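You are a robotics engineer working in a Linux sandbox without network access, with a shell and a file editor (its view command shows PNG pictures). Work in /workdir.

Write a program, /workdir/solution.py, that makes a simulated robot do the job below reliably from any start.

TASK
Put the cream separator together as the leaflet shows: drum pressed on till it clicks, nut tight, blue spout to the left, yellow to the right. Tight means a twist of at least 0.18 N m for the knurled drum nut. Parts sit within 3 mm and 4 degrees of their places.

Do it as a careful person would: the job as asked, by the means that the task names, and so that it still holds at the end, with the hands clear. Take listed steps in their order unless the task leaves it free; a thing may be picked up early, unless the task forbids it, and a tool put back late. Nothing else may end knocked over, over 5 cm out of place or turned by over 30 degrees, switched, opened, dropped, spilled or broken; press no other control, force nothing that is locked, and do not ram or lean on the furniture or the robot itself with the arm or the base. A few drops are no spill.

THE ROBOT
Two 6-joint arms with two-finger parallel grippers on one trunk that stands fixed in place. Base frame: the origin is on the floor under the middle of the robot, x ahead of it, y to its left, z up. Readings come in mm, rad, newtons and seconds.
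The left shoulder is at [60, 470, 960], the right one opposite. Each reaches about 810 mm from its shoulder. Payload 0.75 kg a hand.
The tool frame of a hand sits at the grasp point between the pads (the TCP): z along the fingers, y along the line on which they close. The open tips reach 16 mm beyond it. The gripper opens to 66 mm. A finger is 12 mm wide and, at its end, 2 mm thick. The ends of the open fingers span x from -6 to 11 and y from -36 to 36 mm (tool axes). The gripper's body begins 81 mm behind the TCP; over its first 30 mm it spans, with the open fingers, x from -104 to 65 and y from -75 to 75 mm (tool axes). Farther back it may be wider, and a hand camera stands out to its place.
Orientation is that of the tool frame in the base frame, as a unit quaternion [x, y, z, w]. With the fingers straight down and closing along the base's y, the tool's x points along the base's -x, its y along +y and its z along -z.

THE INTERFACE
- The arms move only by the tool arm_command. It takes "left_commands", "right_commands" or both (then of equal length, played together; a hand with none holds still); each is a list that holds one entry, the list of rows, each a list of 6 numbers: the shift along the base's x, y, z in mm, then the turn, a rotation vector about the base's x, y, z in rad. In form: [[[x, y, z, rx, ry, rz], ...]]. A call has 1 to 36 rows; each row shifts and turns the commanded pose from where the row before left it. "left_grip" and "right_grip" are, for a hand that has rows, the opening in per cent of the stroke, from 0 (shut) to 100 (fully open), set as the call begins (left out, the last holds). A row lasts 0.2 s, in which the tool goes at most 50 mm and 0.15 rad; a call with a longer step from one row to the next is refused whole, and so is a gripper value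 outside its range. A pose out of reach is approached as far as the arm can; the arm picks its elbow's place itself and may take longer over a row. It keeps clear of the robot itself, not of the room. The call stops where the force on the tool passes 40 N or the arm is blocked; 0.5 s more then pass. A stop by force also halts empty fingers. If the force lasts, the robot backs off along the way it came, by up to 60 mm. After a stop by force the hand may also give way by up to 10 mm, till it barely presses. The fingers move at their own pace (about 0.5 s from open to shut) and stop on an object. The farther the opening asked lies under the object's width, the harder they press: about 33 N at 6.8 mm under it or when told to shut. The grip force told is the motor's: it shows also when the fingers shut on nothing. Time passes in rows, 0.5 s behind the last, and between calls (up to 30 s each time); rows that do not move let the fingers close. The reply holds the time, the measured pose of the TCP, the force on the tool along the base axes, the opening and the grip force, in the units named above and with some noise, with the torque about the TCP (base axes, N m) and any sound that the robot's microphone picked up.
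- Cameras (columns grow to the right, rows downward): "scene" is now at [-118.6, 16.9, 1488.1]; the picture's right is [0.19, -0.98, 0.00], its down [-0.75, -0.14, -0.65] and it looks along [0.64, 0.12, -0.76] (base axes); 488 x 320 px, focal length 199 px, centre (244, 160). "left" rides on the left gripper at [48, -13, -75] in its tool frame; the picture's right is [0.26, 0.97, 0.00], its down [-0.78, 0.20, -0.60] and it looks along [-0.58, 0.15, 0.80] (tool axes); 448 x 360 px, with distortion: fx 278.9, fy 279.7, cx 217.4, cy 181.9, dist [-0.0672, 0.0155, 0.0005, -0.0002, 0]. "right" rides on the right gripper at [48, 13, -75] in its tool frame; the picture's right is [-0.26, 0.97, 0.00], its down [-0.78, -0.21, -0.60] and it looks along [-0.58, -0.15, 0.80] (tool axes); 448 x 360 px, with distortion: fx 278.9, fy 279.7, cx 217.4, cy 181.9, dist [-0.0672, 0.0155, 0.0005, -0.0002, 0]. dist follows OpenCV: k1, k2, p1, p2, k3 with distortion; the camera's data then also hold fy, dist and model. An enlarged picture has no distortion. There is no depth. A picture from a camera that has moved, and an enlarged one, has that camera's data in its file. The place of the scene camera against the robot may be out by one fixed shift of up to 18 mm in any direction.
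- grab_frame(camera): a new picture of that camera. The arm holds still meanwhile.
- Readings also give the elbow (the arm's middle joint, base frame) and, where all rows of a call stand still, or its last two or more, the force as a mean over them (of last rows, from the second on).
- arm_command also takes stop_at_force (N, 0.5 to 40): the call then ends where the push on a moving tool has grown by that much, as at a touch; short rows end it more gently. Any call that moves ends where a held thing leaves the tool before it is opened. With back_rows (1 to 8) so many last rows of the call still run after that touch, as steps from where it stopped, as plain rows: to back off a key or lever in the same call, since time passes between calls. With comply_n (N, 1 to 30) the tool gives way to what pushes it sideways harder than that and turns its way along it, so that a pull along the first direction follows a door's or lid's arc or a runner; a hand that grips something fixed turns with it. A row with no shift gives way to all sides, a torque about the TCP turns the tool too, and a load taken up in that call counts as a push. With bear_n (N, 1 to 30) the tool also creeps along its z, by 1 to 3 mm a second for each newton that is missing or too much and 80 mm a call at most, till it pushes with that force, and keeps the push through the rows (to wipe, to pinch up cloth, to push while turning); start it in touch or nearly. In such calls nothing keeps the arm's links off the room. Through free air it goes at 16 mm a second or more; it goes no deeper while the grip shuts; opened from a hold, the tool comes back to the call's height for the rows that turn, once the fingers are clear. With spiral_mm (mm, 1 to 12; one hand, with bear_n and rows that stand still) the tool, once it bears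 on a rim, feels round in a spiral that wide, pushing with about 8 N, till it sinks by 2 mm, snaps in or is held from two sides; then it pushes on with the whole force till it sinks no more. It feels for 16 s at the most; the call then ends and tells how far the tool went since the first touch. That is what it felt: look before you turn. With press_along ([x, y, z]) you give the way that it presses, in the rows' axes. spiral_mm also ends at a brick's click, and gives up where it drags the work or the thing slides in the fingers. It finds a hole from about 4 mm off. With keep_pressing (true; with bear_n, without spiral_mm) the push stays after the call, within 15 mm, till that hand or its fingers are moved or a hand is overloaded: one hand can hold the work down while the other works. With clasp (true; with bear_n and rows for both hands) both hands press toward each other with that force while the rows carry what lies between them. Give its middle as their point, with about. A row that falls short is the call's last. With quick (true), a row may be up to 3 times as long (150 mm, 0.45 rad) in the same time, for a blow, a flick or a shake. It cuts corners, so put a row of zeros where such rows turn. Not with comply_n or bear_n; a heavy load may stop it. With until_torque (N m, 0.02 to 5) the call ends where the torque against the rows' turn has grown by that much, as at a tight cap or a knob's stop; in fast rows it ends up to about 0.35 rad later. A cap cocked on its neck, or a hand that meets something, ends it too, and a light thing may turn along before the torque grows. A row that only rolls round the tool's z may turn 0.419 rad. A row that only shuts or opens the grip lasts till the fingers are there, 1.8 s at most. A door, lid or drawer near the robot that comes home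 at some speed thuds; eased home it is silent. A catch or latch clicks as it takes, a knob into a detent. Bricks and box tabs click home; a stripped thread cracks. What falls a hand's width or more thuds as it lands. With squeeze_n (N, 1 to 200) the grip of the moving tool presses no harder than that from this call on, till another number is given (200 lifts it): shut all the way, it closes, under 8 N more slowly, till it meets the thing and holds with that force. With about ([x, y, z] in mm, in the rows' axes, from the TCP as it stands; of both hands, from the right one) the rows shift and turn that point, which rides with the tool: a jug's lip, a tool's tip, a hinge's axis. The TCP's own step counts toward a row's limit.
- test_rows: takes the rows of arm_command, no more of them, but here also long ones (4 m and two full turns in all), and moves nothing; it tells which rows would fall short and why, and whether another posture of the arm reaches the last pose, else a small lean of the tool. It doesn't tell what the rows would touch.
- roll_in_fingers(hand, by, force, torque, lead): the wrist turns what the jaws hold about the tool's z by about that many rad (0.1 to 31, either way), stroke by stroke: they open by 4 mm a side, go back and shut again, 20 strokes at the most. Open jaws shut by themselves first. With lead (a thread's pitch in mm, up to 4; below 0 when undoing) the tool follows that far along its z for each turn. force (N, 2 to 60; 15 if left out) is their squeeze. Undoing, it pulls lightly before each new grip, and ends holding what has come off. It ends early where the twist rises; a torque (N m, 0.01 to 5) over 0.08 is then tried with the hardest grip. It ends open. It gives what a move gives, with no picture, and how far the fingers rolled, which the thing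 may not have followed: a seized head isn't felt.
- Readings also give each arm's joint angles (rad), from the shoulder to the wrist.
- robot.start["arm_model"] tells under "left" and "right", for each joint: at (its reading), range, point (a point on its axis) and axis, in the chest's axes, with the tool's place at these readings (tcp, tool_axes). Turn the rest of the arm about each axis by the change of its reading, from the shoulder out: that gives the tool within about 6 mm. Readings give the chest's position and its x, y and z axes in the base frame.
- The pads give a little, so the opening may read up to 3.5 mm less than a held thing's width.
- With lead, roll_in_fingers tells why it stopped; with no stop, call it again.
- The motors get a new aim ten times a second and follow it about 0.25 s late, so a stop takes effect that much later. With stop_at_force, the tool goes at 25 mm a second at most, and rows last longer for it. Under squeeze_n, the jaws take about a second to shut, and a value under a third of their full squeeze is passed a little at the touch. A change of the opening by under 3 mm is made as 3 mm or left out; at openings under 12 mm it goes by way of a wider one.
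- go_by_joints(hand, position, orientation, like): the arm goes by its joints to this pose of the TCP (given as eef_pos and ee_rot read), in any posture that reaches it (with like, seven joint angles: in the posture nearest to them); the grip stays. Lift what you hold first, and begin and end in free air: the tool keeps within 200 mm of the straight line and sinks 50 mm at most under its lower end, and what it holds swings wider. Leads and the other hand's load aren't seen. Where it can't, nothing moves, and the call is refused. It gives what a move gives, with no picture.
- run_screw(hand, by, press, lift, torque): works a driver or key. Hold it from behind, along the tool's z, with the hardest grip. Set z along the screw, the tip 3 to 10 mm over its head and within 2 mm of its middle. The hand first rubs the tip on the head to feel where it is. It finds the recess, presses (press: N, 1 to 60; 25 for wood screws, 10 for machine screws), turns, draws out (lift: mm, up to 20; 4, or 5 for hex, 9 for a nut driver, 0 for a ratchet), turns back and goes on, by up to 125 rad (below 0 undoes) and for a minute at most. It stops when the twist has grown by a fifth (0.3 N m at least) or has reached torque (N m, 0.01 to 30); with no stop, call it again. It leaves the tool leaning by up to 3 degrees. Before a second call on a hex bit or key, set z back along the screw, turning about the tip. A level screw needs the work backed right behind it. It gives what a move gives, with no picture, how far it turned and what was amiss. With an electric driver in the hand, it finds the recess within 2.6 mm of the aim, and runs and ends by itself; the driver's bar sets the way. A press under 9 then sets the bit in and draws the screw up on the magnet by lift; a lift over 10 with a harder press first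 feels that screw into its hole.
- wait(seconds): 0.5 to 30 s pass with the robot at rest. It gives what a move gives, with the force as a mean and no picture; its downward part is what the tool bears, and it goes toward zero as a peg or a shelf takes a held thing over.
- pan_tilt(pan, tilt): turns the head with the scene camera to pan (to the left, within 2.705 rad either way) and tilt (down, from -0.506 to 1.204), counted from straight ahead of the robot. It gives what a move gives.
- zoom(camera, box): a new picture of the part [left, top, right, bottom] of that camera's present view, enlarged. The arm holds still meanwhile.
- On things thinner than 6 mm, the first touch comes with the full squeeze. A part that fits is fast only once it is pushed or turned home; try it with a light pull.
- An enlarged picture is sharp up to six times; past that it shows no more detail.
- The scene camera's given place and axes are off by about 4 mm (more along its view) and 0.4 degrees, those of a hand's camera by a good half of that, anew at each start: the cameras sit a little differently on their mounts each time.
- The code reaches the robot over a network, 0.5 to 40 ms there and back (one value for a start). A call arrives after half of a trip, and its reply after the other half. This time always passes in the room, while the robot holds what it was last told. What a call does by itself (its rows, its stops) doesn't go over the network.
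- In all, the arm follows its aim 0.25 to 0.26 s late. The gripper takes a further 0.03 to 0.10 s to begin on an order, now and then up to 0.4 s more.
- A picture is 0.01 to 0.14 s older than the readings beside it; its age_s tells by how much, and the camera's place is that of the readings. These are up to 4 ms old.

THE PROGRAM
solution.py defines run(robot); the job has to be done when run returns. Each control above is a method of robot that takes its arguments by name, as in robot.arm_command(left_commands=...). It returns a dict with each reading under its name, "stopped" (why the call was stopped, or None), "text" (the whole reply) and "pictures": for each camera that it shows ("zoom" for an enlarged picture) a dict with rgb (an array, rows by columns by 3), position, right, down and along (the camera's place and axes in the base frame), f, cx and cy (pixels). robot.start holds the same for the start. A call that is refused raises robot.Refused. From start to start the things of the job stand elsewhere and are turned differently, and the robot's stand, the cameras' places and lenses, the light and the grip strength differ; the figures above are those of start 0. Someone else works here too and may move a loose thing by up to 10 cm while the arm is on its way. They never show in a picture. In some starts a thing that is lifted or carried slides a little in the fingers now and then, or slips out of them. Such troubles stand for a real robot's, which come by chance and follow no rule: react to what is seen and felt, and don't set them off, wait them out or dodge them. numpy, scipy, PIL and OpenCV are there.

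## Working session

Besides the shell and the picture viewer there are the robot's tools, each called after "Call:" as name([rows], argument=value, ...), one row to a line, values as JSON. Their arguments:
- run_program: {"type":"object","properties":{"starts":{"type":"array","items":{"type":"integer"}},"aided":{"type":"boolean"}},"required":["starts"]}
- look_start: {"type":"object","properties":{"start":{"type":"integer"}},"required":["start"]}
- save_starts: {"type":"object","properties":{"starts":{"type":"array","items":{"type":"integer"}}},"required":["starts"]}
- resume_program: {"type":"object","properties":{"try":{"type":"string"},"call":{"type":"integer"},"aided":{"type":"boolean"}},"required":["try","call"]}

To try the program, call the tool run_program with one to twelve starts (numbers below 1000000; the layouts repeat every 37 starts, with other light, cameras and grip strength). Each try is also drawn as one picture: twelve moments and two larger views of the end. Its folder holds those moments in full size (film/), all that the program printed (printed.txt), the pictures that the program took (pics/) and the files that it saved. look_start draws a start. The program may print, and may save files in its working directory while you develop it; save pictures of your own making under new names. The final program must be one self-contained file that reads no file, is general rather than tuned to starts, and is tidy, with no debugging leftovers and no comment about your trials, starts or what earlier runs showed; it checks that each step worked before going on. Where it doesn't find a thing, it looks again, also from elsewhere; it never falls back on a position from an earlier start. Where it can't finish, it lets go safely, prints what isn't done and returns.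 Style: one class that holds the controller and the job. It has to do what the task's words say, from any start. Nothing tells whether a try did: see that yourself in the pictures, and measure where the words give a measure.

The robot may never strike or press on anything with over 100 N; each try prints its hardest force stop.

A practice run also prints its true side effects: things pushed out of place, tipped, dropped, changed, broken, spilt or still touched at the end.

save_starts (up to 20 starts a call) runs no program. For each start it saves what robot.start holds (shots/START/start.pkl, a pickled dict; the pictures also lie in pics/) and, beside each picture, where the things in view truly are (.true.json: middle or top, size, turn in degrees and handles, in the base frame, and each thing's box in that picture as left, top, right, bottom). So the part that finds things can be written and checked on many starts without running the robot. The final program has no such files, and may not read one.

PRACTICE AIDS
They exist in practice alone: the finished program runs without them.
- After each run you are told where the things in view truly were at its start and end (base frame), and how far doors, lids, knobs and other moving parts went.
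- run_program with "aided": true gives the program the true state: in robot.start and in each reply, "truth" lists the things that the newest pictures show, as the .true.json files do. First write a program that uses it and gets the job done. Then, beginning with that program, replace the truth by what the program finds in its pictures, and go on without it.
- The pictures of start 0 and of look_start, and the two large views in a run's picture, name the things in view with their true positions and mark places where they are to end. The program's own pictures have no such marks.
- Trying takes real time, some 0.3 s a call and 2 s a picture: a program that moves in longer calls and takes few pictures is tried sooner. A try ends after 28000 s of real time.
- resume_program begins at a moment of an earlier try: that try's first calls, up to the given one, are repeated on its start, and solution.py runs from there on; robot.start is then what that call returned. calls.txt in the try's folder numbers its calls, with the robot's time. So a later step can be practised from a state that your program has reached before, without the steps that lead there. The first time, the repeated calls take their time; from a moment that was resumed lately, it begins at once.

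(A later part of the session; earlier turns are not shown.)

```bash
cd /workdir; ls; wc -l src/*.py; cat src/k_job.py
```

```text
__pycache__
build.py
bundle.pkl
collect.py
dev.py
e45.py
e46.py
e47.py
e48.py
e49.py
e50.py
e51.py
e52.py
ed.py
ev.sh
fit0.py
fit1.py
fr4.py
full.py
jl.py
kin.py
lg.sh
lib0.py
mont.py
mosaic.py
nutlog.py
off.py
old
pics
runs
sep.py
sf.py
shapes0.py
shots
solution.py
src
start0
t1.py
t10.py
t11.py
t12.py
t13.py
t14.py
t15.py
t16.py
t17.py
t18.py
t19.py
t2.py
t20.py
t21.py
t22.py
t23.py
t24.py
t25.py
t26.py
t27.py
t28.py
t29.py
t3.py
t30.py
t31.py
t32.py
t33.py
t34.py
t35.py
t36.py
t37.py
t38.py
t39.py
t4.py
t40.py
t41.py
t42.py
t43.py
t44.py
t45.py
t46.py
t47.py
t48.py
t49.py
t5.py
t50.py
t51.py
t52.py
t53.py
t6.py
t6b.py
t7.py
t8.py
t9.py
tab2.py
tq.py
trk.py
v
   148 src/a_head.py
   170 src/b_shapes.py
   101 src/c_pictures.py
   133 src/d_consts.py
   114 src/e_state.py
   111 src/f_fit.py
   166 src/g_find.py
   160 src/h_motion.py
   124 src/i_plan.py
   247 src/j_look.py
   504 src/k_job.py
  1978 total
    # ------------------------------------------------------------ handling parts

    def tool_for(self, name, pose):
        """The tool pose that brings a held part to a pose."""
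        return pose @ inv(self.pose(name)) @ self.tool(self.held[name])

    def misfit(self, name, pose):
        """How far a part is from a pose: sideways and upward in mm, leaning and turned in degrees."""
        between = inv(pose) @ self.pose(name)
        turn = abs(yaw(between)) if name in SPOUTS else 0
        return np.array([norm(between[:2, 3]), abs(between[2, 3]), np.degrees(lean(between)), np.degrees(turn)])

    def holds(self, move):
        return max(move.kind.width - 4.5, 0.9) < self.now[move.hand + "_gripper_width"] < move.kind.width + 3

    def way_out(self, move, tool):
        part = moved(self.pose(move.name), DENSE[move.name]) if move.name in self.anchor else np.zeros((1, 3))
        return self.way_in(move.hand, tool, move.kind, self.terrain(without=move.name), part)

    def withdraw(self, move):
        """Draws the open hand back from a part."""
        tool = self.tool(move.hand)
        ways = [self.way_out(move, tool)] + [frame(35 * unit(upward * UP - tool[:3, 2])) @ tool
                                             for upward in (100, 3, 0.6, 0)]
        if not any(way is not None and self.slide(move.hand, way) for way in ways):
            self.park(move.hand)

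    def approach(self, move):
        """Brings the open hand to the planned grip, by sight; fails if the part isn't where it was."""
        name, hand = move.name, move.hand
        self.park(OTHER[hand])
        outside = self.way_out(move, move.start @ move.tool)
        if outside is None or not self.travel(hand, self.solve(hand, outside), move.kind.opening):
            return False
        outside = inv(move.start) @ outside
        for share in (0.65, 1.0):
            if not self.look(name, [hand], RESTING, NUDGED, MISJUDGED, whole=name == "stopper"):
                self.forget(name)
                return False
            if self.misfit(name, move.start)[0] > 9:
                return False
            self.slide(hand, self.pose(name) @ outside @ twist(share * untwist(inv(outside) @ move.tool)))
        self.look(name, [hand], RESTING)
        return self.settle(hand, self.pose(name) @ move.tool)

    def take(self, move):
        """Grips a part; tells whether the hand holds it."""
        name, hand = move.name, move.hand
        self.handled.add(name)
        for _ in range(2):
            if self.grip(hand, 0, squeeze_n=SQUEEZES.get(name, FIRM_GRIP)) < move.kind.width + 3:
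                break
        if not self.holds(move):
            return False
        self.assume(name, self.tool(hand) @ inv(move.hold), GRIPPED, hand)
        move.start = self.pose(name)
        if move.kind.wall:
            self.loosen_turn(name, move.hold[:3, 3], 0.04)
        return True

    def sidestep(self, move):
        """The shortest level shift that takes a gripped part out from under a spout or the bowl, if it is there."""
        def roofed(shift, margin):
            return any((heights[map_cells(points + shift + margin * way)] > points[:, 2] + 25).any() for way in ways)

        hand, tool, ways = move.hand, self.tool(move.hand), TURNS[::2, :3, 0]
        points = np.vstack([moved(move.start, SPARSE[move.name]), moved(tool, self.hand_points(hand, move.kind.width))])
        heights = self.terrain(hand, move.name).narrow
        if not roofed(0, 1):
            return None
        others = cKDTree(np.vstack([moved(self.pose(name), DENSE[name]) for name in self.anchor
                                    if name not in (move.name, "board")]))
        for distance, way in itertools.product(range(10, 110, 10), ways):
            stops = [points + share * distance * way + 3 * UP for share in (0.25, 0.5, 0.75, 1)]
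            if not roofed(distance * way, 7) and self.line(hand, tool, frame(distance * way) @ tool) and all(
                    others.query(stop)[0].min() > 4 and (stop[:, 2] > self.ground(stop)).all() for stop in stops):
                return frame(distance * way)
        return None

    def lift(self, move):
        """Lifts a gripped part clear; tells whether it came along."""
        aside = self.sidestep(move)
        if aside is not None:
            tool, move.start = raised(self.tool(move.hand), 3), aside @ move.start
            self.settle(move.hand, tool, 2.0, 1.5)
            self.settle(move.hand, aside @ tool, 2.0, 2.5)
        rise = self.hover_height(move.name, move.start, self.terrain(without=move.name))
        self.slide(move.hand, raised(self.tool(move.hand), rise))
        return self.holds(move) and self.look(move.name, [move.hand], HELD, SLIPPED, SLID)

    def sight(self, move, *spreads):
        """Measures a part near its goal; on the separator, together with the parts that are on already."""
        more = self.stack_pictures(["scene", OTHER[move.hand]]) if move.final else []
        return self.look(move.name, ["scene", *SIDE] if move.watched else ["scene", move.hand], *spreads,
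                         around=moved(move.goal, SPARSE[move.name]), more=more)

    def check(self, move):
        """Measures a held part against its goal; tells whether the hand still has it."""
        return self.holds(move) and self.sight(move, HELD, SLIPPED, SLID)

    def target(self, move):
        """The goal of a move, which on the separator follows what was last seen of that."""
        if move.final:
            move.goal[:2, 3] = self.seat(move.name)[:2, 3]
        return move.goal

    def align(self, move, height, near):
        """Brings the held part to within some mm of the line over its goal, by sight."""
        for _ in range(4):
            tool = self.tool_for(move.name, raised(self.target(move), height))
            if move.name == "stopper" and self.line(move.hand, self.tool(move.hand), tool) is None:
                move.goal = turned_like(move.goal, self.pose(move.name))        # it has swivelled in the grip
            self.settle(move.hand, self.tool_for(move.name, raised(move.goal, height)), near, 2.5)
            if not self.check(move):
                return False
            misfit = self.misfit(move.name, raised(self.target(move), height)) / (near + 0.3, 4, 1.8, 1.5)
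            if misfit.max() < 1:
                break
        return misfit.max() < 2.5

    def bring(self, move):
        """Carries a held part to just over its goal."""
        name, hand = move.name, move.hand
        rise = self.hover_height(name, move.goal, self.terrain(without=name))
        for _ in range(2):
            if self.travel(hand, self.solve(hand, self.tool_for(name, raised(move.goal, rise)))):
                break
            if not self.holds(move):
                return False
        else:
            return False
        if move.watched:
            self.watch(OTHER[hand], name)
        if not move.final:
            return self.align(move, rise, 4.0)
        if name == "stopper":
            self.look("bowl", ["scene", *SIDE], RESTING, NUDGED)
        return rise < GATES[name] + 13 or self.align(move, rise, 2.0)

    def gap(self, move):
        """How far a held part is over its goal."""
        return self.pose(move.name)[2, 3] - move.goal[2, 3]

    def lower(self, move):
        """Lowers a held part gently on to its goal; tells whether it got there, or into its tight fit."""
        loose = move.name in (*WIDE, "float")
        for push in (0, 3) if move.name == "float" else (2, 6) if loose else (4, 9):
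            self.slide(move.hand, self.tool_for(move.name, self.target(move)), 5.0, push=push, learn=False)
            if not self.check(move):
                return False
            if self.gap(move) < (TIGHT_FITS.get(move.name, 2.0) if move.final and not loose else 3.2):
                return True
        return False

    def press(self, move):
        """Pushes a held part into its tight fit, harder and harder, until it clicks or is seen to be home."""
        name, hand, offset = move.name, move.hand, np.zeros(3)
        for push in range(12, 62, 6):
            before, tool = self.gap(move), self.tool_for(name, self.target(move))
            self.slide(hand, frame(offset) @ tool, push=push, learn=False)
            offset[:2] += 0.7 * (tool - self.tool(hand))[:2, 3]
            hardest = self.now["stopped"] or self.now[hand + "_contact_force"][2] > 34
            if name == "drum":
                home = self.clicks > 0
            else:
                home = self.check(move) and self.gap(move) < 2.0 and (hardest or self.gap(move) > before - 0.8)
            if home or hardest or not self.holds(move):
                break
        return home

    def off_axis(self, name):
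        return (self.pose(name) - self.pose("motor"))[:2, 3]

    def nested_under(self, name):
        """The parts that a seated one draws along, once their play is used up."""
        return [] if name == "float" else [lower for lower in WIDE if SEATS[lower] < SEATS[name] and lower in self.seated]

    def shift(self, move, place):
        """Moves a held part sideways in its seat."""
        pose = raised(move.goal, self.gap(move) / 2)
        pose[:2, 3] = place
        self.settle(move.hand, self.tool_for(move.name, pose), 0.7, 2.5)

    def finish(self, move):
        """Presses a lowered part home if it fits tightly, takes the push off and centres it and those under it."""
        home = move.name not in TIGHT_FITS or self.press(move)
        self.slide(move.hand, self.tool_for(move.name, raised(move.goal, self.gap(move))), learn=False)
        for lower in self.nested_under(move.name):
            for limit in (2.3, 1.5, 1.5, 1.5, 1.5):
                if norm(self.off_axis(lower)) < limit or not self.holds(move):
                    break
                self.shift(move, self.pose(move.name)[:2, 3] - self.off_axis(lower))
                self.check(move)
        self.shift(move, self.target(move)[:2, 3])
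        return home

    def insert(self, move):
        """Fits a held part into its seat, lifting it and aiming anew if it jams."""
        self.clicks = 0
        for attempt in range(3):
            if attempt:
                self.slide(move.hand, raised(self.tool(move.hand), 8))
            if not self.align(move, GATES[move.name] + 5, 0.8):
                break
            if self.lower(move):
                return self.finish(move)
            if not self.holds(move):
                break
        return False

    def entered(self, name):
        """Whether a part stands in its seat or is on the way down into it."""
        limits = (4, TIGHT_FITS[name] + 3, 5) if name in TIGHT_FITS else (4, *FIT[1:3])
        return self.covered(name) or (self.misfit(name, self.rest(name))[:3] < limits).all()

    def sits(self, name, leeway):
        """Whether a part stands well in its seat, with the stack within a leeway of the motor's axis."""
        return ((self.misfit(name, self.rest(name)) < FIT).all() and norm(self.off_axis(name)) < leeway
                and all(norm(self.off_axis(lower)) < max(leeway, 2.6) for lower in self.nested_under(name)))

    def put_back(self, move):
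        """Returns a held part to where it was taken."""
        name, hand = move.name, move.hand
        move.goal, move.final = move.start, False
        rise = self.hover_height(name, move.goal, self.terrain(without=name))
        for tool in (self.tool_for(name, move.goal), move.goal @ move.hold):
            if self.holds(move) and self.travel(hand, self.solve(hand, raised(tool, rise))):
                self.slide(hand, tool, 5.0, push=3, learn=False)
                self.slide(hand, self.tool(hand), learn=False)
                return

    def release(self, move):
        """Lets go of whatever the hand grips, and draws it back."""
        name, hand, opening = move.name, move.hand, move.kind.opening
        if name in self.held and self.holds(move):
            self.assume(name, self.pose(name), RELEASED)
            self.loosen_turn(name, np.zeros(3), 0.0 if name in ROUND else 0.02)
        else:
            self.forget(name)
        for _ in range(3):
            if self.grip(hand, opening, squeeze_n=FIRM_GRIP) > opening - 4:
                break
            self.grip(hand, 0, squeeze_n=SQUEEZES.get(name, FIRM_GRIP))     # the fingertips are caught under a rim
            self.settle(hand, raised(self.tool(hand), 3.5), 2.0, 1.0)
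        self.withdraw(move)

    def transfer(self, move):
        """Carries out a planned move; whether or not that works, the hand ends empty."""
        name = move.name
        if not self.approach(move):
            return False
        self.move = move
        if move.final and self.entered(name):
            if name not in SPOUTS:
                move.goal = turned_like(move.goal, move.start)
            self.watch(OTHER[move.hand], name)
            done = self.take(move) and self.check(move) and self.finish(move)
        elif self.take(move):
            done = self.lift(move) and self.bring(move) and (self.insert(move) if move.final else self.lower(move))
        else:
            done = move.final = False
        if not done and name in self.held and self.holds(move) and not self.entered(name):
            self.put_back(move)
        self.release(move)
        self.move = None
        return self.follow_up(move) and done

    def follow_up(self, move):
        """Measures a part that has left the hand; one that got lost may have fallen on the separator."""
        if move.name in self.anchor and self.sight(move, RESTING, NUDGED):
            return True
        if move.final:
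            self.assume(move.name, self.rest(move.name), RELEASED)
            if self.sight(move, RESTING, NUDGED, DROPPED) > WELL_MATCHED:
                return True
        self.forget(move.name)
        return False

    def put_on(self, name):
        """Sets a part on the separator, by way of the board if it has to be taken anew."""
        limit, failures, leeway = DIRECT, 0, OFF_AXIS.get(name, 2.0)
        for _ in range(10):
            self.take_stock()
            move = self.plan(name, limit, whim=2.0 * failures) if name in self.anchor else None
            if move is None and name in self.anchor and self.sits(name, 3.0):
                return self.count_as_seated(name)
            if move is None and self.search_for(name, self.overview()):
                move = self.plan(name, limit)
            if move is None:
                raise Stuck(f"no hand can bring the {name} to its place" if name in self.anchor
                            else f"the {name} was not found")
            if not self.transfer(move):
                failures += 1
            elif not move.final:
                limit = move.cost + 5
            elif self.sits(name, leeway):
                return self.count_as_seated(name)
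            else:
                leeway += 0.4
        raise Stuck(f"the {name} could not be seated")

    def free_stopper(self):
        """Moves the stopper aside if the finished stack would bar the way to it."""
        self.take_stock()
        if "stopper" in self.anchor:
            stack = [moved(self.seat(name), DENSE[name]) for name in list(SEATS)[len(self.seated):-1]]
            late = self.plan("stopper", DIRECT, stack, stack)
            if late is None or late.cost > DIRECT + 6:
                early = self.plan("stopper", 0, (), stack)
                if early and (late is None or early.cost + 6 < late.cost):
                    self.transfer(early)

    # ------------------------------------------------------------ the nut

    def rim_holds(self, hand):
        """Ways to lay the open fingers on the motor's rim: the tool's pose in its axes, and the joint angles."""
        motor, terrain = self.pose("motor"), self.terrain(hand, without="motor")
        points = self.hand_points(hand, STROKE)
        for swing, tilt in itertools.product(np.radians(np.arange(-10, 61, 10)), np.radians(np.arange(45, 66, 5))):
            tool = (about(2, bearing(hand, motor) - SIDE[hand] * swing) @ frame(RIM_PLACE) @ tool_pointing(0, tilt)
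                    @ frame(-FINGER_UNDERSIDE))
            low, high = (self.solve(hand, raised(motor @ tool, rise)) for rise in (0, 30))
            if max(strain(low), strain(high)) < 3.5 and self.clearance(hand, low, points, terrain.narrow) > 4:
                yield tool, low

    def strokes(self, hand):
        """Grips and headings, clockwise, with which a hand can turn the nut while the other holds the motor down."""
        seat = self.seat("nut")
        headings = bearing(hand, seat) + np.radians(np.arange(90, -91, -5))
        spans = [slice(first, first + count) for count in range(7, 22) for first in range(len(headings) - count + 1)]
        for rim, q in self.rim_holds(OTHER[hand]):
            heights = self.terrain(hand, without="nut", extra=self.arm_points(OTHER[hand], q)).narrow
            for kind in grips_of("nut")[4:10]:
                points = self.hand_points(hand, kind.opening)[::3]
                low, high = (self.solve(hand, frame(seat[:3, 3] + rise * UP) @ about(2, headings) @ kind.tools[0])
                             for rise in (0, 12))
                steady = 1 - strain(low) / 12 - (np.maximum(0.88 - low[:, 2], 0) / 0.13) ** 2
                steady[[max(strain(a), strain(b)) > 4.5 or self.clearance(hand, a, points, heights) < 0
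                        for a, b in zip(low, high)]] = -np.inf
                span = max(spans, key=lambda span: steady[span].sum())
                if steady[span].sum() > -np.inf:
                    yield Record(name="nut", hand=hand, kind=kind, headings=headings[span], rim=rim,
                                 worth=steady[span].sum() - kind.cost - 1.5 * strain(q))

    def bear_down(self, stroke):
        """Presses the motor on to the board with the other hand, so that it doesn't turn with the nut."""
        for push in (HOLD_DOWN / 3, HOLD_DOWN):
            self.slide(OTHER[stroke.hand], self.pose("motor") @ stroke.rim, 5.0, push=push, learn=False)

    def take_positions(self, stroke):
        """Brings one hand on to the motor's rim and the other round the nut; tells whether they got there."""
        hand, helper = stroke.hand, OTHER[stroke.hand]
        if not self.travel(helper, self.solve(helper, raised(self.pose("motor") @ stroke.rim, 30)), STROKE):
            return False
        self.look("motor", [helper], CREPT)
        self.settle(helper, raised(self.pose("motor") @ stroke.rim, 12), 1.2, 2.5)
        self.bear_down(stroke)
        middle = len(stroke.headings) // 2
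        outside = self.way_out(stroke, self.links(hand, self.arc(stroke)[middle])[5])
        return (outside is not None and self.travel(hand, self.solve(hand, outside), stroke.kind.opening)
                and self.sight_nut(hand) and self.settle(hand, self.links(hand, self.arc(stroke)[middle])[5], 2.0, 3.0))

    def arc(self, stroke, rise=1.5):
        """Joint angles that take a hand round the nut; lower on it while there is room under it."""
        place = frame(self.pose("nut")[:3, 3] + (rise - np.clip(self.thread_left() / 2 - 0.5, 0, 2.5)) * UP)
        return self.solve(stroke.hand, place @ about(2, stroke.headings) @ stroke.kind.tools[0])

    def go_round(self, stroke, index):
        """Takes the open hand round the nut to one of the stroke's headings."""
        arc = self.arc(stroke)
        here = np.argmin(norm(arc - self.q[stroke.hand], axis=1))
        self.drive(stroke.hand, arc[np.linspace(here, index, abs(index - here) + 1).round().astype(int)], learn=False)

    def sight_nut(self, hand):
        """Measures the nut and the drum under it; tells whether they were seen."""
        self.loosen("motor", CREPT)
        return any(self.look("nut", cameras, SCREWED, around=moved(self.pose("cover"), SPARSE["cover"]))
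                   for cameras in ([hand], ["scene", *SIDE]))

    def thread_left(self):
        return self.pose("nut")[2, 3] - self.seat("nut")[2, 3]

    def turn_nut(self, stroke, marks, squeeze, push):
        """Grips the nut and turns it from one heading on to others; gives the most twist felt at them, or None."""
        hand, felt, trim = stroke.hand, [], self.trim[stroke.hand].copy()
        if self.now[OTHER[hand] + "_contact_force"][2] < HOLD_DOWN / 2:
            self.bear_down(stroke)
        self.go_round(stroke, marks[0])
        if not self.sight_nut(hand):
            return None
        self.settle(hand, self.links(hand, self.arc(stroke)[marks[0]])[5], 1.2, 1.8)
        self.grip(hand, 0, squeeze_n=squeeze)
        self.trim[hand] = trim      # what was learnt on the way back doesn't hold for the way on
        for first, last in zip(marks, marks[1:]):
            if not (self.holds(stroke)
                    and self.drive(hand, self.arc(stroke, 0.0)[first + 1:last + 1], push=push, learn=False)):
                felt = None
                break
            felt.append(self.now[hand + "_moment"][2])
        self.grip(hand, stroke.kind.opening, relax=squeeze < FIRM_GRIP)
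        return felt and max(felt)

    def screw_down(self, stroke):
        """Runs the nut down with a light grip and, near its seat, tries a firm one; tells whether it is tight."""
        last, frictions = len(stroke.headings) - 1, []
        marks = range(max(last // 2 - 3, 0), min(last // 2 + 3, last) + 1, 2)
        for index in marks:
            self.go_round(stroke, index)
            frictions.append(self.now[stroke.hand + "_moment"][2])
        descent = PITCH * np.ptp(stroke.headings) / (2 * PI)
        for count in range(int((1.3 * self.thread_left() + 2) / descent)):
            spared = last // 4 if count < 2 else 0      # the arm is steadiest in the middle, while the nut may be loose
            if self.turn_nut(stroke, (spared, last - spared), LIGHT_GRIP, 0) is None:
                break
            if self.thread_left() < 2.6 and all(
                    (self.turn_nut(stroke, marks, FIRM_GRIP, 2) or 0) - max(frictions[1:]) > TIGHT for _ in range(2)):
                return True
        return False

    def straighten_nut(self):
        """Puts the nut on anew unless it is seen straight on its stud."""
        if not self.look("nut", ["scene"], SUNK):
            if self.search_seat("nut") and (self.misfit("nut", self.seat("nut"))[:3] < (2, THREAD + 2, 5)).all():
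                self.count_as_seated("nut")
            else:
                self.put_on("nut")
            self.park_both()

    def tighten(self):
        """Screws the nut tight with one hand while the other holds the motor down."""
        for attempt in range(14):
            self.park_both()
            self.take_stock()
            self.straighten_nut()
            stroke = max((stroke for hand in SIDE for stroke in self.strokes(hand)), default=None,
                         key=lambda stroke: stroke.worth + min(attempt, 4) * self.random.random())
            if stroke is None:
                raise Stuck("no hand can turn the nut")
            if self.take_positions(stroke):
                tight = self.screw_down(stroke)
                self.go_round(stroke, len(stroke.headings) // 2)
                self.withdraw(stroke)
                if tight:
                    self.park_both()
                    self.loosen("motor", PUSHED)
                    return self.take_stock()
        raise Stuck("the nut could not be made tight")

    # ------------------------------------------------------------ the whole job

    def inspect(self, leeway):
        """Measures the outside of the stack from all sides; gives the parts that aren't well in their places."""
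        for hand, name in zip(SIDE, SPOUTS):
            self.watch(hand, name)
        more = self.stack_pictures(["scene", *SIDE])
        seen = {name: self.look(name, ["scene", *SIDE], RESTING, NUDGED, NUDGED, more=more, whole=name in SPOUTS)
                for name in (*WIDE, "stopper")}
        return [name for name in seen if not (seen[name] and self.sits(name, leeway))]

    def readjust(self, name, whim):
        """Takes a part of the finished stack and moves it back, with those that ride on it."""
        move = self.plan(name, np.inf, whim=whim)
        if move:
            riders = {rider: inv(self.pose(name)) @ self.pose(rider) for rider in STACK[STACK.index(name):]}
            self.transfer(move)
            pose = self.pose(name) if name in self.anchor else move.start
            for rider, relative in riders.items():
                self.count_as_seated(rider, pose @ relative)

    def put_right(self):
        """Moves back what has shifted or turned in the finished stack, from the bottom up."""
        for attempt in range(7):
            faulty = self.inspect(2.0 + 0.12 * attempt)
            if not faulty or attempt == 6:
                break
            self.readjust("bowl" if faulty[0] == "chamber" else faulty[0], attempt / 2)
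        for name in faulty:
            if (self.misfit(name, self.seat(name)) > (3, 3, 4, 4)).any() or norm(self.off_axis(name)) > 3:
                raise Stuck(f"the {name} has shifted from its place")

    def run(self):
        try:
            self.survey()
            for name in SEATS:
                if name in ("drum", "blue spout"):
                    self.free_stopper()
                self.put_on(name)
                if name == "nut":
                    self.tighten()
                    heading = self.motor_heading()
                    self.facing = heading - np.clip(heading / 2, -0.03, 0.03)
            self.put_right()
            print("The separator is put together.")
        except (Stuck, self.robot.Refused) as trouble:
            print(f"Not done: {trouble}. Still loose: {', '.join(n for n in SEATS if n not in self.seated) or 'none'}.")
            if self.move:
                if self.move.name in self.held:
                    self.put_back(self.move)
                self.release(self.move)
        self.park_both()


def run(robot):
    Assembler(robot).run()
```

```bash
cd /workdir; cat src/j_look.py src/i_plan.py
```

```text
    # ------------------------------------------------------------ looking

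    def snap(self, camera, box=None):
        if box is None:
            return self.robot.grab_frame(camera=camera)["pictures"][camera]
        return self.robot.zoom(camera=camera, box=[int(edge) for edge in box])["pictures"]["zoom"]

    def lens(self, camera):
        """A camera's plain picture from before, moved to where the camera is now."""
        pic, mount = self.plain[camera]
        return Record(**{**vars(pic), "given": self.reading.get(camera, np.eye(4)) @ mount})

    def focus(self, camera, points):
        """A picture that is enlarged as far as the given points allow."""
        lens = self.lens(camera)
        pixels = project(lens, moved(inv(self.camera(lens)), points))
        low, high = pixels.min(0), pixels.max(0)
        share = max(((high - low + 24) / lens.size).max(), 1 / 6 if camera == "scene" else 1 / 3)
        if share > 0.8:
            return picture(camera, self.snap(camera))
        half = np.round(lens.size * share / 2)
        middle = np.clip(np.round((low + high) / 2), half, lens.size - half)
        return picture(camera, self.snap(camera, [*(middle - half), *(middle + half)]))

    def overview(self):
        """The whole work place from the head, put together from six enlarged pictures."""
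        width, height = self.lens("scene").size // 4
        tiles = [[self.snap("scene", (left, top, left + width, top + height))
                  for left in width // 2 + width * np.arange(3)] for top in (height - 10, 2 * height - 10)]
        return picture("scene", {**tiles[0][0], "rgb": np.vstack([np.hstack([tile["rgb"] for tile in row])
                                                                  for row in tiles])})

    def loosen(self, key, spread):
        self.cov[self.slot[key], self.slot[key]] += np.diag(np.square(spread))

    def loosen_turn(self, name, point, spread):
        """Allows for a part having turned about the upright through one of its points."""
        pose = twist(self.error(name)) @ self.anchor[name][1]
        way = spread * np.r_[np.cross(moved(pose, point), pose[:3, 2]), pose[:3, 2]]
        self.cov[self.slot[name], self.slot[name]] += np.outer(way, way)

    def age(self):
        """Lets go of what was known about an arm's error in a posture that it has left."""
        for hand in SIDE:
            change, slot = norm(self.q[hand] - self.looked_from[hand]), self.slot[hand, "slack"]
            kept = np.exp(-change / 0.4)
            self.state[slot] *= kept
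            self.cov[slot] *= kept
            self.cov[:, slot] *= kept
            self.loosen((hand, "slack"), np.array(ARM_ERRORS["slack"]) * np.sqrt(1.02 - kept ** 2))
            self.loosen((hand, "joints"), np.full(6, 0.001 * np.sqrt(change)))
            self.looked_from[hand] = self.q[hand]

    def match(self, pics, name):
        """Fits all known things to the pictures; gives how well each body of one of them matches, if in view."""
        self.age()
        views, qualities = self.fit(pics, [key for key in self.anchor if key != "leaflet"]), []
        for body in SHAPES[name]:
            shares = [view.quality for view in views if view.body is body for _ in view.points]
            if len(shares) > 15:
                qualities.append(np.mean(shares))
        return qualities or [0.0]

    def look(self, name, cameras, *spreads, around=None, more=(), whole=False):
        """Measures a part, allowing for wider and wider spreads until it matches well; gives how well, or 0."""
        points = moved(self.pose(name), SPARSE[name])
        points = points if around is None else np.vstack([points, around])
        pics = [self.focus(camera, points) for camera in cameras] + list(more)
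        self.age()
        state, cov, best = self.state, self.cov, None
        for spread in spreads:
            spin = 0.1 if best and name not in ROUND else 0.0
            if best and name in SPOUTS and best.qualities[-1] < MATCHED < best.qualities[0]:
                self.anchor[name] = best.anchor[0], best.anchor[1] @ self.spout_turn(pics, name, self.pose(name))
                spread, spin = spreads[0] if best.qualities[0] > WELL_MATCHED else spread, 0.02
            self.state, self.cov = state, cov.copy()
            self.loosen(name, spread)
            self.loosen_turn(name, np.zeros(3), spin)
            qualities = self.match(pics, name)
            merit = np.mean(qualities + qualities[:1])
            if best is None or merit > max(best.merit + 0.05, MATCHED):
                best = Record(qualities=qualities, merit=merit, state=self.state, cov=self.cov,
                              anchor=self.anchor[name])
            self.state, self.cov, self.anchor[name] = best.state, best.cov, best.anchor
            if min(best.qualities) > (WELL_MATCHED if spread is spreads[0] else MATCHED) and best.merit > WELL_MATCHED:
                break
        quality = min(best.qualities) if whole else best.qualities[0]
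        return quality if quality > MATCHED else 0.0

    def stack_pictures(self, cameras):
        """Pictures of the whole separator, whose parts may have been pushed sideways on each other."""
        riders = [name for name in STACK if name in self.seated]
        self.loosen("motor", CREPT)
        for lowest, name in enumerate(riders):
            shear = SHEAR * (4 if GUIDES.get(name) in self.held else 1)
            self.loosen_turn(name, np.zeros(3), 0.0 if name in ROUND else shear / 60)
            for axis in (0, 1):
                rows = [self.slot[rider].start + axis for rider in riders[lowest:]]
                self.cov[np.ix_(rows, rows)] += shear ** 2
        points = np.vstack([moved(self.pose(name), SPARSE[name]) for name in ("motor", *riders)])
        return [self.focus(camera, points) for camera in cameras]

    def viewpoints(self, hand, target, distances, elevations):
        """Clear postures in which a hand's camera looks at a point, with their bearings and elevations."""
        heading = bearing(hand, frame(target))
        place, axis = map(np.array, CAMERA_MOUNT[hand])
        terrain, points, found = self.terrain(hand), self.hand_points(hand, STROKE)[::5], []
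        for swing, elevation, distance in itertools.product(np.radians(np.arange(-60, 61, 15)), elevations, distances):
            tool = tool_pointing(heading + swing, PI / 2 - elevation - np.arctan2(-axis[0], axis[2]))
            tool[:3, 3] = target - moved(tool, place + distance * unit(axis))
            q = self.solve(hand, tool)
            if strain(q) < 3 and self.clearance(hand, q, points, terrain.wide) > 15:
                found.append(Record(q=q, eye=moved(tool, place), distance=distance, swing=swing, elevation=elevation))
        return found

    def watch(self, hand, name):
        """Brings a hand to where its camera sees a part from the side, across the head's view."""
        points = moved(self.pose(name), SPARSE[name][:150])
        target, head = points.mean(0), self.camera(self.lens("scene"))[:3, 3]
        obstacles = [entry for entry in self.obstacles(self.lens(hand)) if entry[0] is not FINGER]
        foot = points[points[:, 2] < points[:, 2].min() + 20]

        def merit(view):
            seen = unhidden(foot + 3 * unit(view.eye - foot), view.eye, obstacles).mean()
            across = norm(np.cross(unit(view.eye - target), unit(head - target)))
            return 4 * min(seen, 0.4) + 2 * across - view.distance / 300 - 0.3 * strain(view.q)

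        views = self.viewpoints(hand, target, (260, 320, 400), np.radians((15, 25, 35, 45)))
        return any(self.travel(hand, view.q, STROKE) for view in sorted(views, key=merit, reverse=True)[:3])

    # ------------------------------------------------------------ taking stock

    def find_motor(self, pic):
        """Finds the motor, by which all other places are then reckoned."""
        prior = self.state.copy(), self.cov.copy()
        if not self.find("motor", [pic], self.candidates(pic, "motor", [TURNS[:1]], *MOTOR_ZONE)):
            return False
        motor, (self.state, self.cov) = frame((*self.pose("motor")[:2, 3], TABLE + BOARD_THICKNESS)), prior
        self.assume("motor", motor, np.zeros(6))
        self.assume("board", motor @ frame((-50, 0, 0)), (2, 2, 0, 0, 0, 0))
        self.assume("holder", motor @ frame((40, 145, 0)), (2, 2, 0, 0, 0, 0))
        self.match([pic], "motor")
        return True

    def find_loose(self, name, pics):
        """Searches the whole work place for a part in the ways that it can stand or lie."""
        ways, zone, more = [TURNS[:1]], PARTS_ZONE, []
        if name == "leaflet":
            ways, zone = [about(2, np.radians(np.arange(-24, 25, 3))) @ about(1, 0.53)], LEAFLET_ZONE
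        elif name == "stopper":
            ways = [TURNS[:18:2]] + [TURNS[::2] @ lying for lying in LYING]
        elif name in self.handled:
            ways += [TURNS[::2] @ about(0, tilt) for tilt in (*PROPPED, *TIPPED.get(name, []))]
            more = self.askew(name)
        return self.find(name, pics, self.candidates(pics[0], name, ways, *(self.pose("board")[:2, 3] + zone)) + more)

    def search_seat(self, name):
        """Looks from three sides whether a part has come to lie across its seat."""
        self.assume(name, self.rest(name), UNSTEADY)
        for hand in SIDE:
            self.watch(hand, name)
        self.forget(name)
        pics = [self.focus(camera, moved(self.rest(name), 2 * SPARSE[name])) for camera in (*SIDE, "scene")]
        self.match(pics, "motor")
        return self.find(name, pics, self.askew(name))

    def search_for(self, name, overview):
        """Looks for a part with the hands' cameras, from one place after another."""
        if name in self.handled and name != "stopper" and self.search_seat(name):
            return True
        self.park_both()
        middle = self.pose("board")[:3, 3]
        for spot, hand in itertools.product(((170, 0, 0), (0, 250, 0), (0, -250, 0), (-100, 0, 0)), SIDE):
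            views = self.viewpoints(hand, middle + spot, (380, 460), np.radians((35, 45, 55)))
            view = min(views, key=lambda view: strain(view.q) - 2 * view.elevation, default=None)
            if view and self.travel(hand, view.q, STROKE):
                pic = picture(hand, self.snap(hand))
                self.match([pic], "motor")
                found = self.find_loose(name, [pic, overview])
                self.park(hand)
                if found:
                    return True
        return False

    def astray(self, overview):
        """The loose things whose places are unknown, or which the picture doesn't show there."""
        self.age()
        views = self.fit([overview], [name for name in self.anchor if name != "leaflet"])
        return [name for name in ("motor", *BY_SIZE) if name not in self.seated and (
            name not in self.anchor or any(view.quality < 0.3 and len(view.points) > 20 for view in views
                                           if view.body is SHAPES[name][0]))]

    def take_stock(self):
        """Looks over the work place and finds anew whatever has been moved."""
        if not self.astray(self.overview()):
            return
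        self.park_both()
        overview = self.overview()
        lost = self.astray(overview)
        if "motor" in lost:
            lost.remove("motor")
            self.loosen("motor", (50, 50, 0, 0, 0, 0))
            self.match([overview], "motor")
        for name in lost:
            self.forget(name)
        for name in [name for name in lost if not self.find_loose(name, [overview])]:
            self.search_for(name, overview)

    def calibrate(self, hand):
        """Learns an arm's errors from pictures of the things taken in different postures."""
        views = self.viewpoints(hand, self.pose("motor")[:3, 3] + 80 * UP, (340, 400), np.radians((30, 40, 50)))
        for swing, elevation in ((0, 0.87), (0.6, 0.52), (-0.6, 0.52)):
            view = min(views, default=None,
                       key=lambda view: norm((view.swing - swing, view.elevation - elevation)) + view.distance / 1e3)
            if view and self.travel(hand, view.q + (0, 0, 0, 0, 0, 0.7 * swing), STROKE):
                self.match([picture(hand, self.snap(hand))], "motor")
        self.park(hand)

    def survey(self):
        """Finds the motor and the things around it, and learns the arms' errors."""
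        for hand in SIDE:
            self.drive(hand, [PARKED[hand]])
        for pan, tilt in ((0.0, 0.87), (0.12, 0.8), (-0.12, 0.8)):
            self.read(self.robot.pan_tilt(pan=pan, tilt=tilt))
            pic = picture("scene", self.snap("scene"))
            self.plain["scene"] = pic, pic.given
            overview = self.overview()
            if self.find_motor(overview):
                break
        else:
            raise Stuck("the motor was not found")
        for name in ("leaflet", *BY_SIZE):
            self.find_loose(name, [overview])
        for hand in SIDE:
            self.calibrate(hand)

    def motor_heading(self):
        """How far the motor is turned from facing the robot, by the side edges of its dark label."""
        angles, heights = np.meshgrid(np.radians(np.arange(-55, 55.1, 0.25)), np.arange(36, 67, 2.0))
        radii = np.interp(heights, *SHAPES["motor"][0].profile[2:6, ::-1].T)
        points = moved(self.pose("motor"), np.stack([-radii * np.cos(angles), -radii * np.sin(angles), heights], -1))
        pic = self.focus("scene", points[[0, -1]].reshape(-1, 3))
        pixels = project(pic, moved(inv(self.camera(pic)), points)).astype(np.float32)
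        slope = np.gradient(np.median(cv2.remap(pic.tones[..., 0], pixels, None, cv2.INTER_LINEAR), 0))
        first, last = angles[0, slope.argmin()], angles[0, slope.argmax()]
        return (first + last) / 2 if abs(last - first - LABEL_WIDTH) < 0.06 else 0.0

    # ------------------------------------------------------------ planning

    def seat(self, name):
        """A part's place: on the axis of the part which takes it or, if it has play, halfway to the motor's."""
        guide = GUIDES[name] if GUIDES.get(name) in self.seated else "motor"
        middle = (self.pose(guide if name in TIGHT_FITS else "motor") + self.pose(guide))[:2, 3] / 2
        return frame((*middle, self.pose("motor")[2, 3] + SEATS[name]), (0, 0, HEADINGS.get(name, 0) + self.facing))

    def rest(self, name):
        """Where a part comes to rest when it is set on: the nut stays at the top of its thread."""
        return raised(self.seat(name), THREAD * (name == "nut"))

    def goals(self, name):
        """The poses in which a part may be set on the separator, with what speaks against each."""
        seat = self.rest(name)
        if name == "stopper":
            return [(seat @ turn, 0 if i % 18 == 0 else 20) for i, turn in enumerate(TURNS)]
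        return [(raised(seat, FLOAT_DROP * (name == "float")), 0)]

    def stages(self, name, terrain):
        """Poses on free parts of the board where a part can be put down to be taken anew."""
        attitudes = TURNS[:1] if name in ROUND else TURNS[::3]
        if name == "stopper":
            attitudes = [*TURNS[:18:2], *(attitudes @ LYING[0])]
        elif lean(self.pose(name)) > 0.8:
            attitudes = [*attitudes, *(TURNS[::3] @ frame(turn=untwist(self.pose(name))[3:]))]
        board, found = self.pose("board")[:3, 3], []
        for x, y in itertools.product(np.arange(-140, 70, 25), np.arange(-330, 331, 30)):
            for attitude in attitudes:
                shift = board + (x, y, -moved(attitude, DENSE[name])[:, 2].min())
                points = moved(attitude, SPARSE[name][:400]) + shift
                foot = points[points[:, 2] < board[2] + 3]
                if ((abs(foot - board)[:, :2] < BOARD_HALF + (15 if name in WIDE else -8)).all()
                        and terrain.wide[map_cells(points)].max() < board[2] + 13):
                    found.append(frame(shift) @ attitude)
        found.sort(key=lambda pose: pose[0, 3] + 0.4 * abs(pose[1, 3]))
        toppled = name == "stopper" and lean(self.pose(name)) > 0.8
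        return [(found[i], 8.0 if toppled and lean(found[i]) < 0.8 else 4.0)
                for i in self.random.permutation(min(len(found), 800))[:150]]

    @staticmethod
    def hover_height(name, pose, terrain):
        """How far a part has to rise from a pose to be free of what is under it or reaches through it."""
        points = moved(pose, np.vstack([SPARSE[name], SHAPES[name][0].centre]))
        return max(terrain.narrow[map_cells(points)].max() - points[:, 2].min(), 5) + 9

    def way_in(self, hand, tool, kind, terrain, part):
        """The pose from which the open hand can come straight to a grip on a part's points, if there is one."""
        points = self.hand_points(hand, kind.opening)
        there = moved(tool, points)
        if (there[:, 2] < terrain.narrow[map_cells(there)]).any() or touches(hand, tool, kind.opening, part):
            return None
        for upward in (0, 0.6, 3):
            away = unit(upward * UP - tool[:3, 2])
            path = self.line(hand, tool, frame(45 * away) @ tool)
            if (path is not None and within_range(path[-1])
                    and all(self.clearance(hand, q, points, terrain.narrow) > 0 for q in path)
                    and not any(touches(hand, frame(way * away) @ tool, kind.opening, part) for way in range(9, 46, 9))):
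                return frame(45 * away) @ tool
        return None

    def terminal(self, name, pose, cost, terrain, picking=False):
        """A pose of a part at one end of a move, with what speaks against each hand, kind of grip and turn there."""
        kinds = grips_of(name, self.covered(name))
        tools = pose @ np.array([kind.ready if picking else kind.tools for kind in kinds])
        rises = (0, 0 if self.covered(name) else self.hover_height(name, pose, terrain))
        costs = np.array([sum(strain(self.solve(hand, raised(tools, rise))) for rise in rises) for hand in SIDE])
        costs += np.array([[np.inf if kind.slewed and pose[2, 2] < 0.9 else kind.cost] for kind in kinds])
        return Record(pose=pose, tools=tools, terrain=terrain, tried=set(),
                      costs=np.where(tools[..., 2, 2] > -0.05, np.inf, costs / 2 + cost))

    def plan(self, name, limit, before=(), after=(), whim=0.0):
        """A part's next move: straight to the separator if that costs under a limit, else the cheapest way.

        Points that are to be kept clear of may be given for the time before it is taken, and after.
        A whim adds chance to the costs, so that a move which failed isn't tried in the same way again.
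        """
        def pooled(ends):
            costs = np.min([end.costs for end in ends], 0)
            return costs.min(-1, keepdims=True) if name in ROUND else costs

        def leg(origin, ends):
            """The cheapest way from one end to any of some others: at both, the end and (hand, kind, turn)."""
            total = pooled([origin]) + pooled(ends)
            hand, kind, turn = np.unravel_index(total.argmin(), total.shape)
            turns = slice(None) if name in ROUND else turn
            return [(end, (hand, kind, end.costs[hand, kind].argmin() if name in ROUND else turn))
                    for end in (origin, min(ends, key=lambda end: end.costs[hand, kind, turns].min()))]

        def clear(end, grip):
            if grip not in end.tried:
                end.tried.add(grip)
                if self.way_in(hands[grip[0]], end.tools[grip[1:]], kinds[grip[1]], end.terrain,
                               moved(end.pose, DENSE[name])) is None:
                    end.costs[grip] = np.inf
            return end.costs[grip] < np.inf

        hands, kinds = list(SIDE), grips_of(name, self.covered(name))
        later = self.terrain(without=name, extra=after)
        start = self.terminal(name, self.pose(name), 0, self.terrain(without=name, extra=before), True)
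        start.costs += whim * self.random.random(start.costs.shape[:2] + (1,))
        goals, stages = [self.terminal(name, *goal, later) for goal in self.goals(name)], None
        for _ in range(4000):
            here, onward = pooled([start]), pooled(goals)
            cost, via = (here + onward).min() if limit else np.inf, None
            if cost > limit and stages is None:
                stages = [self.terminal(name, *stage, later) for stage in self.stages(name, later)]
            for stage in stages or []:
                there = pooled([stage])
                total = (here + there).min() + (there + onward).min()
                if total < cost:
                    cost, via = total, stage
            if cost == np.inf:
                return None
            steps = leg(start, goals) if via is None else leg(start, [via]) + leg(via, goals)
            if all(clear(*step) for step in steps):
                (_, (hand, kind, turn)), (end, (_, _, end_turn)) = steps[:2]
                hold = kinds[kind].tools[turn]
                return Record(name=name, hand=hands[hand], kind=kinds[kind], start=start.pose, hold=hold,
                              tool=kinds[kind].ready[turn], final=via is None, cost=cost,
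                              watched=via is None or name == "stopper",
                              goal=end.tools[kind, end_turn] @ inv(hold))
        return None
```

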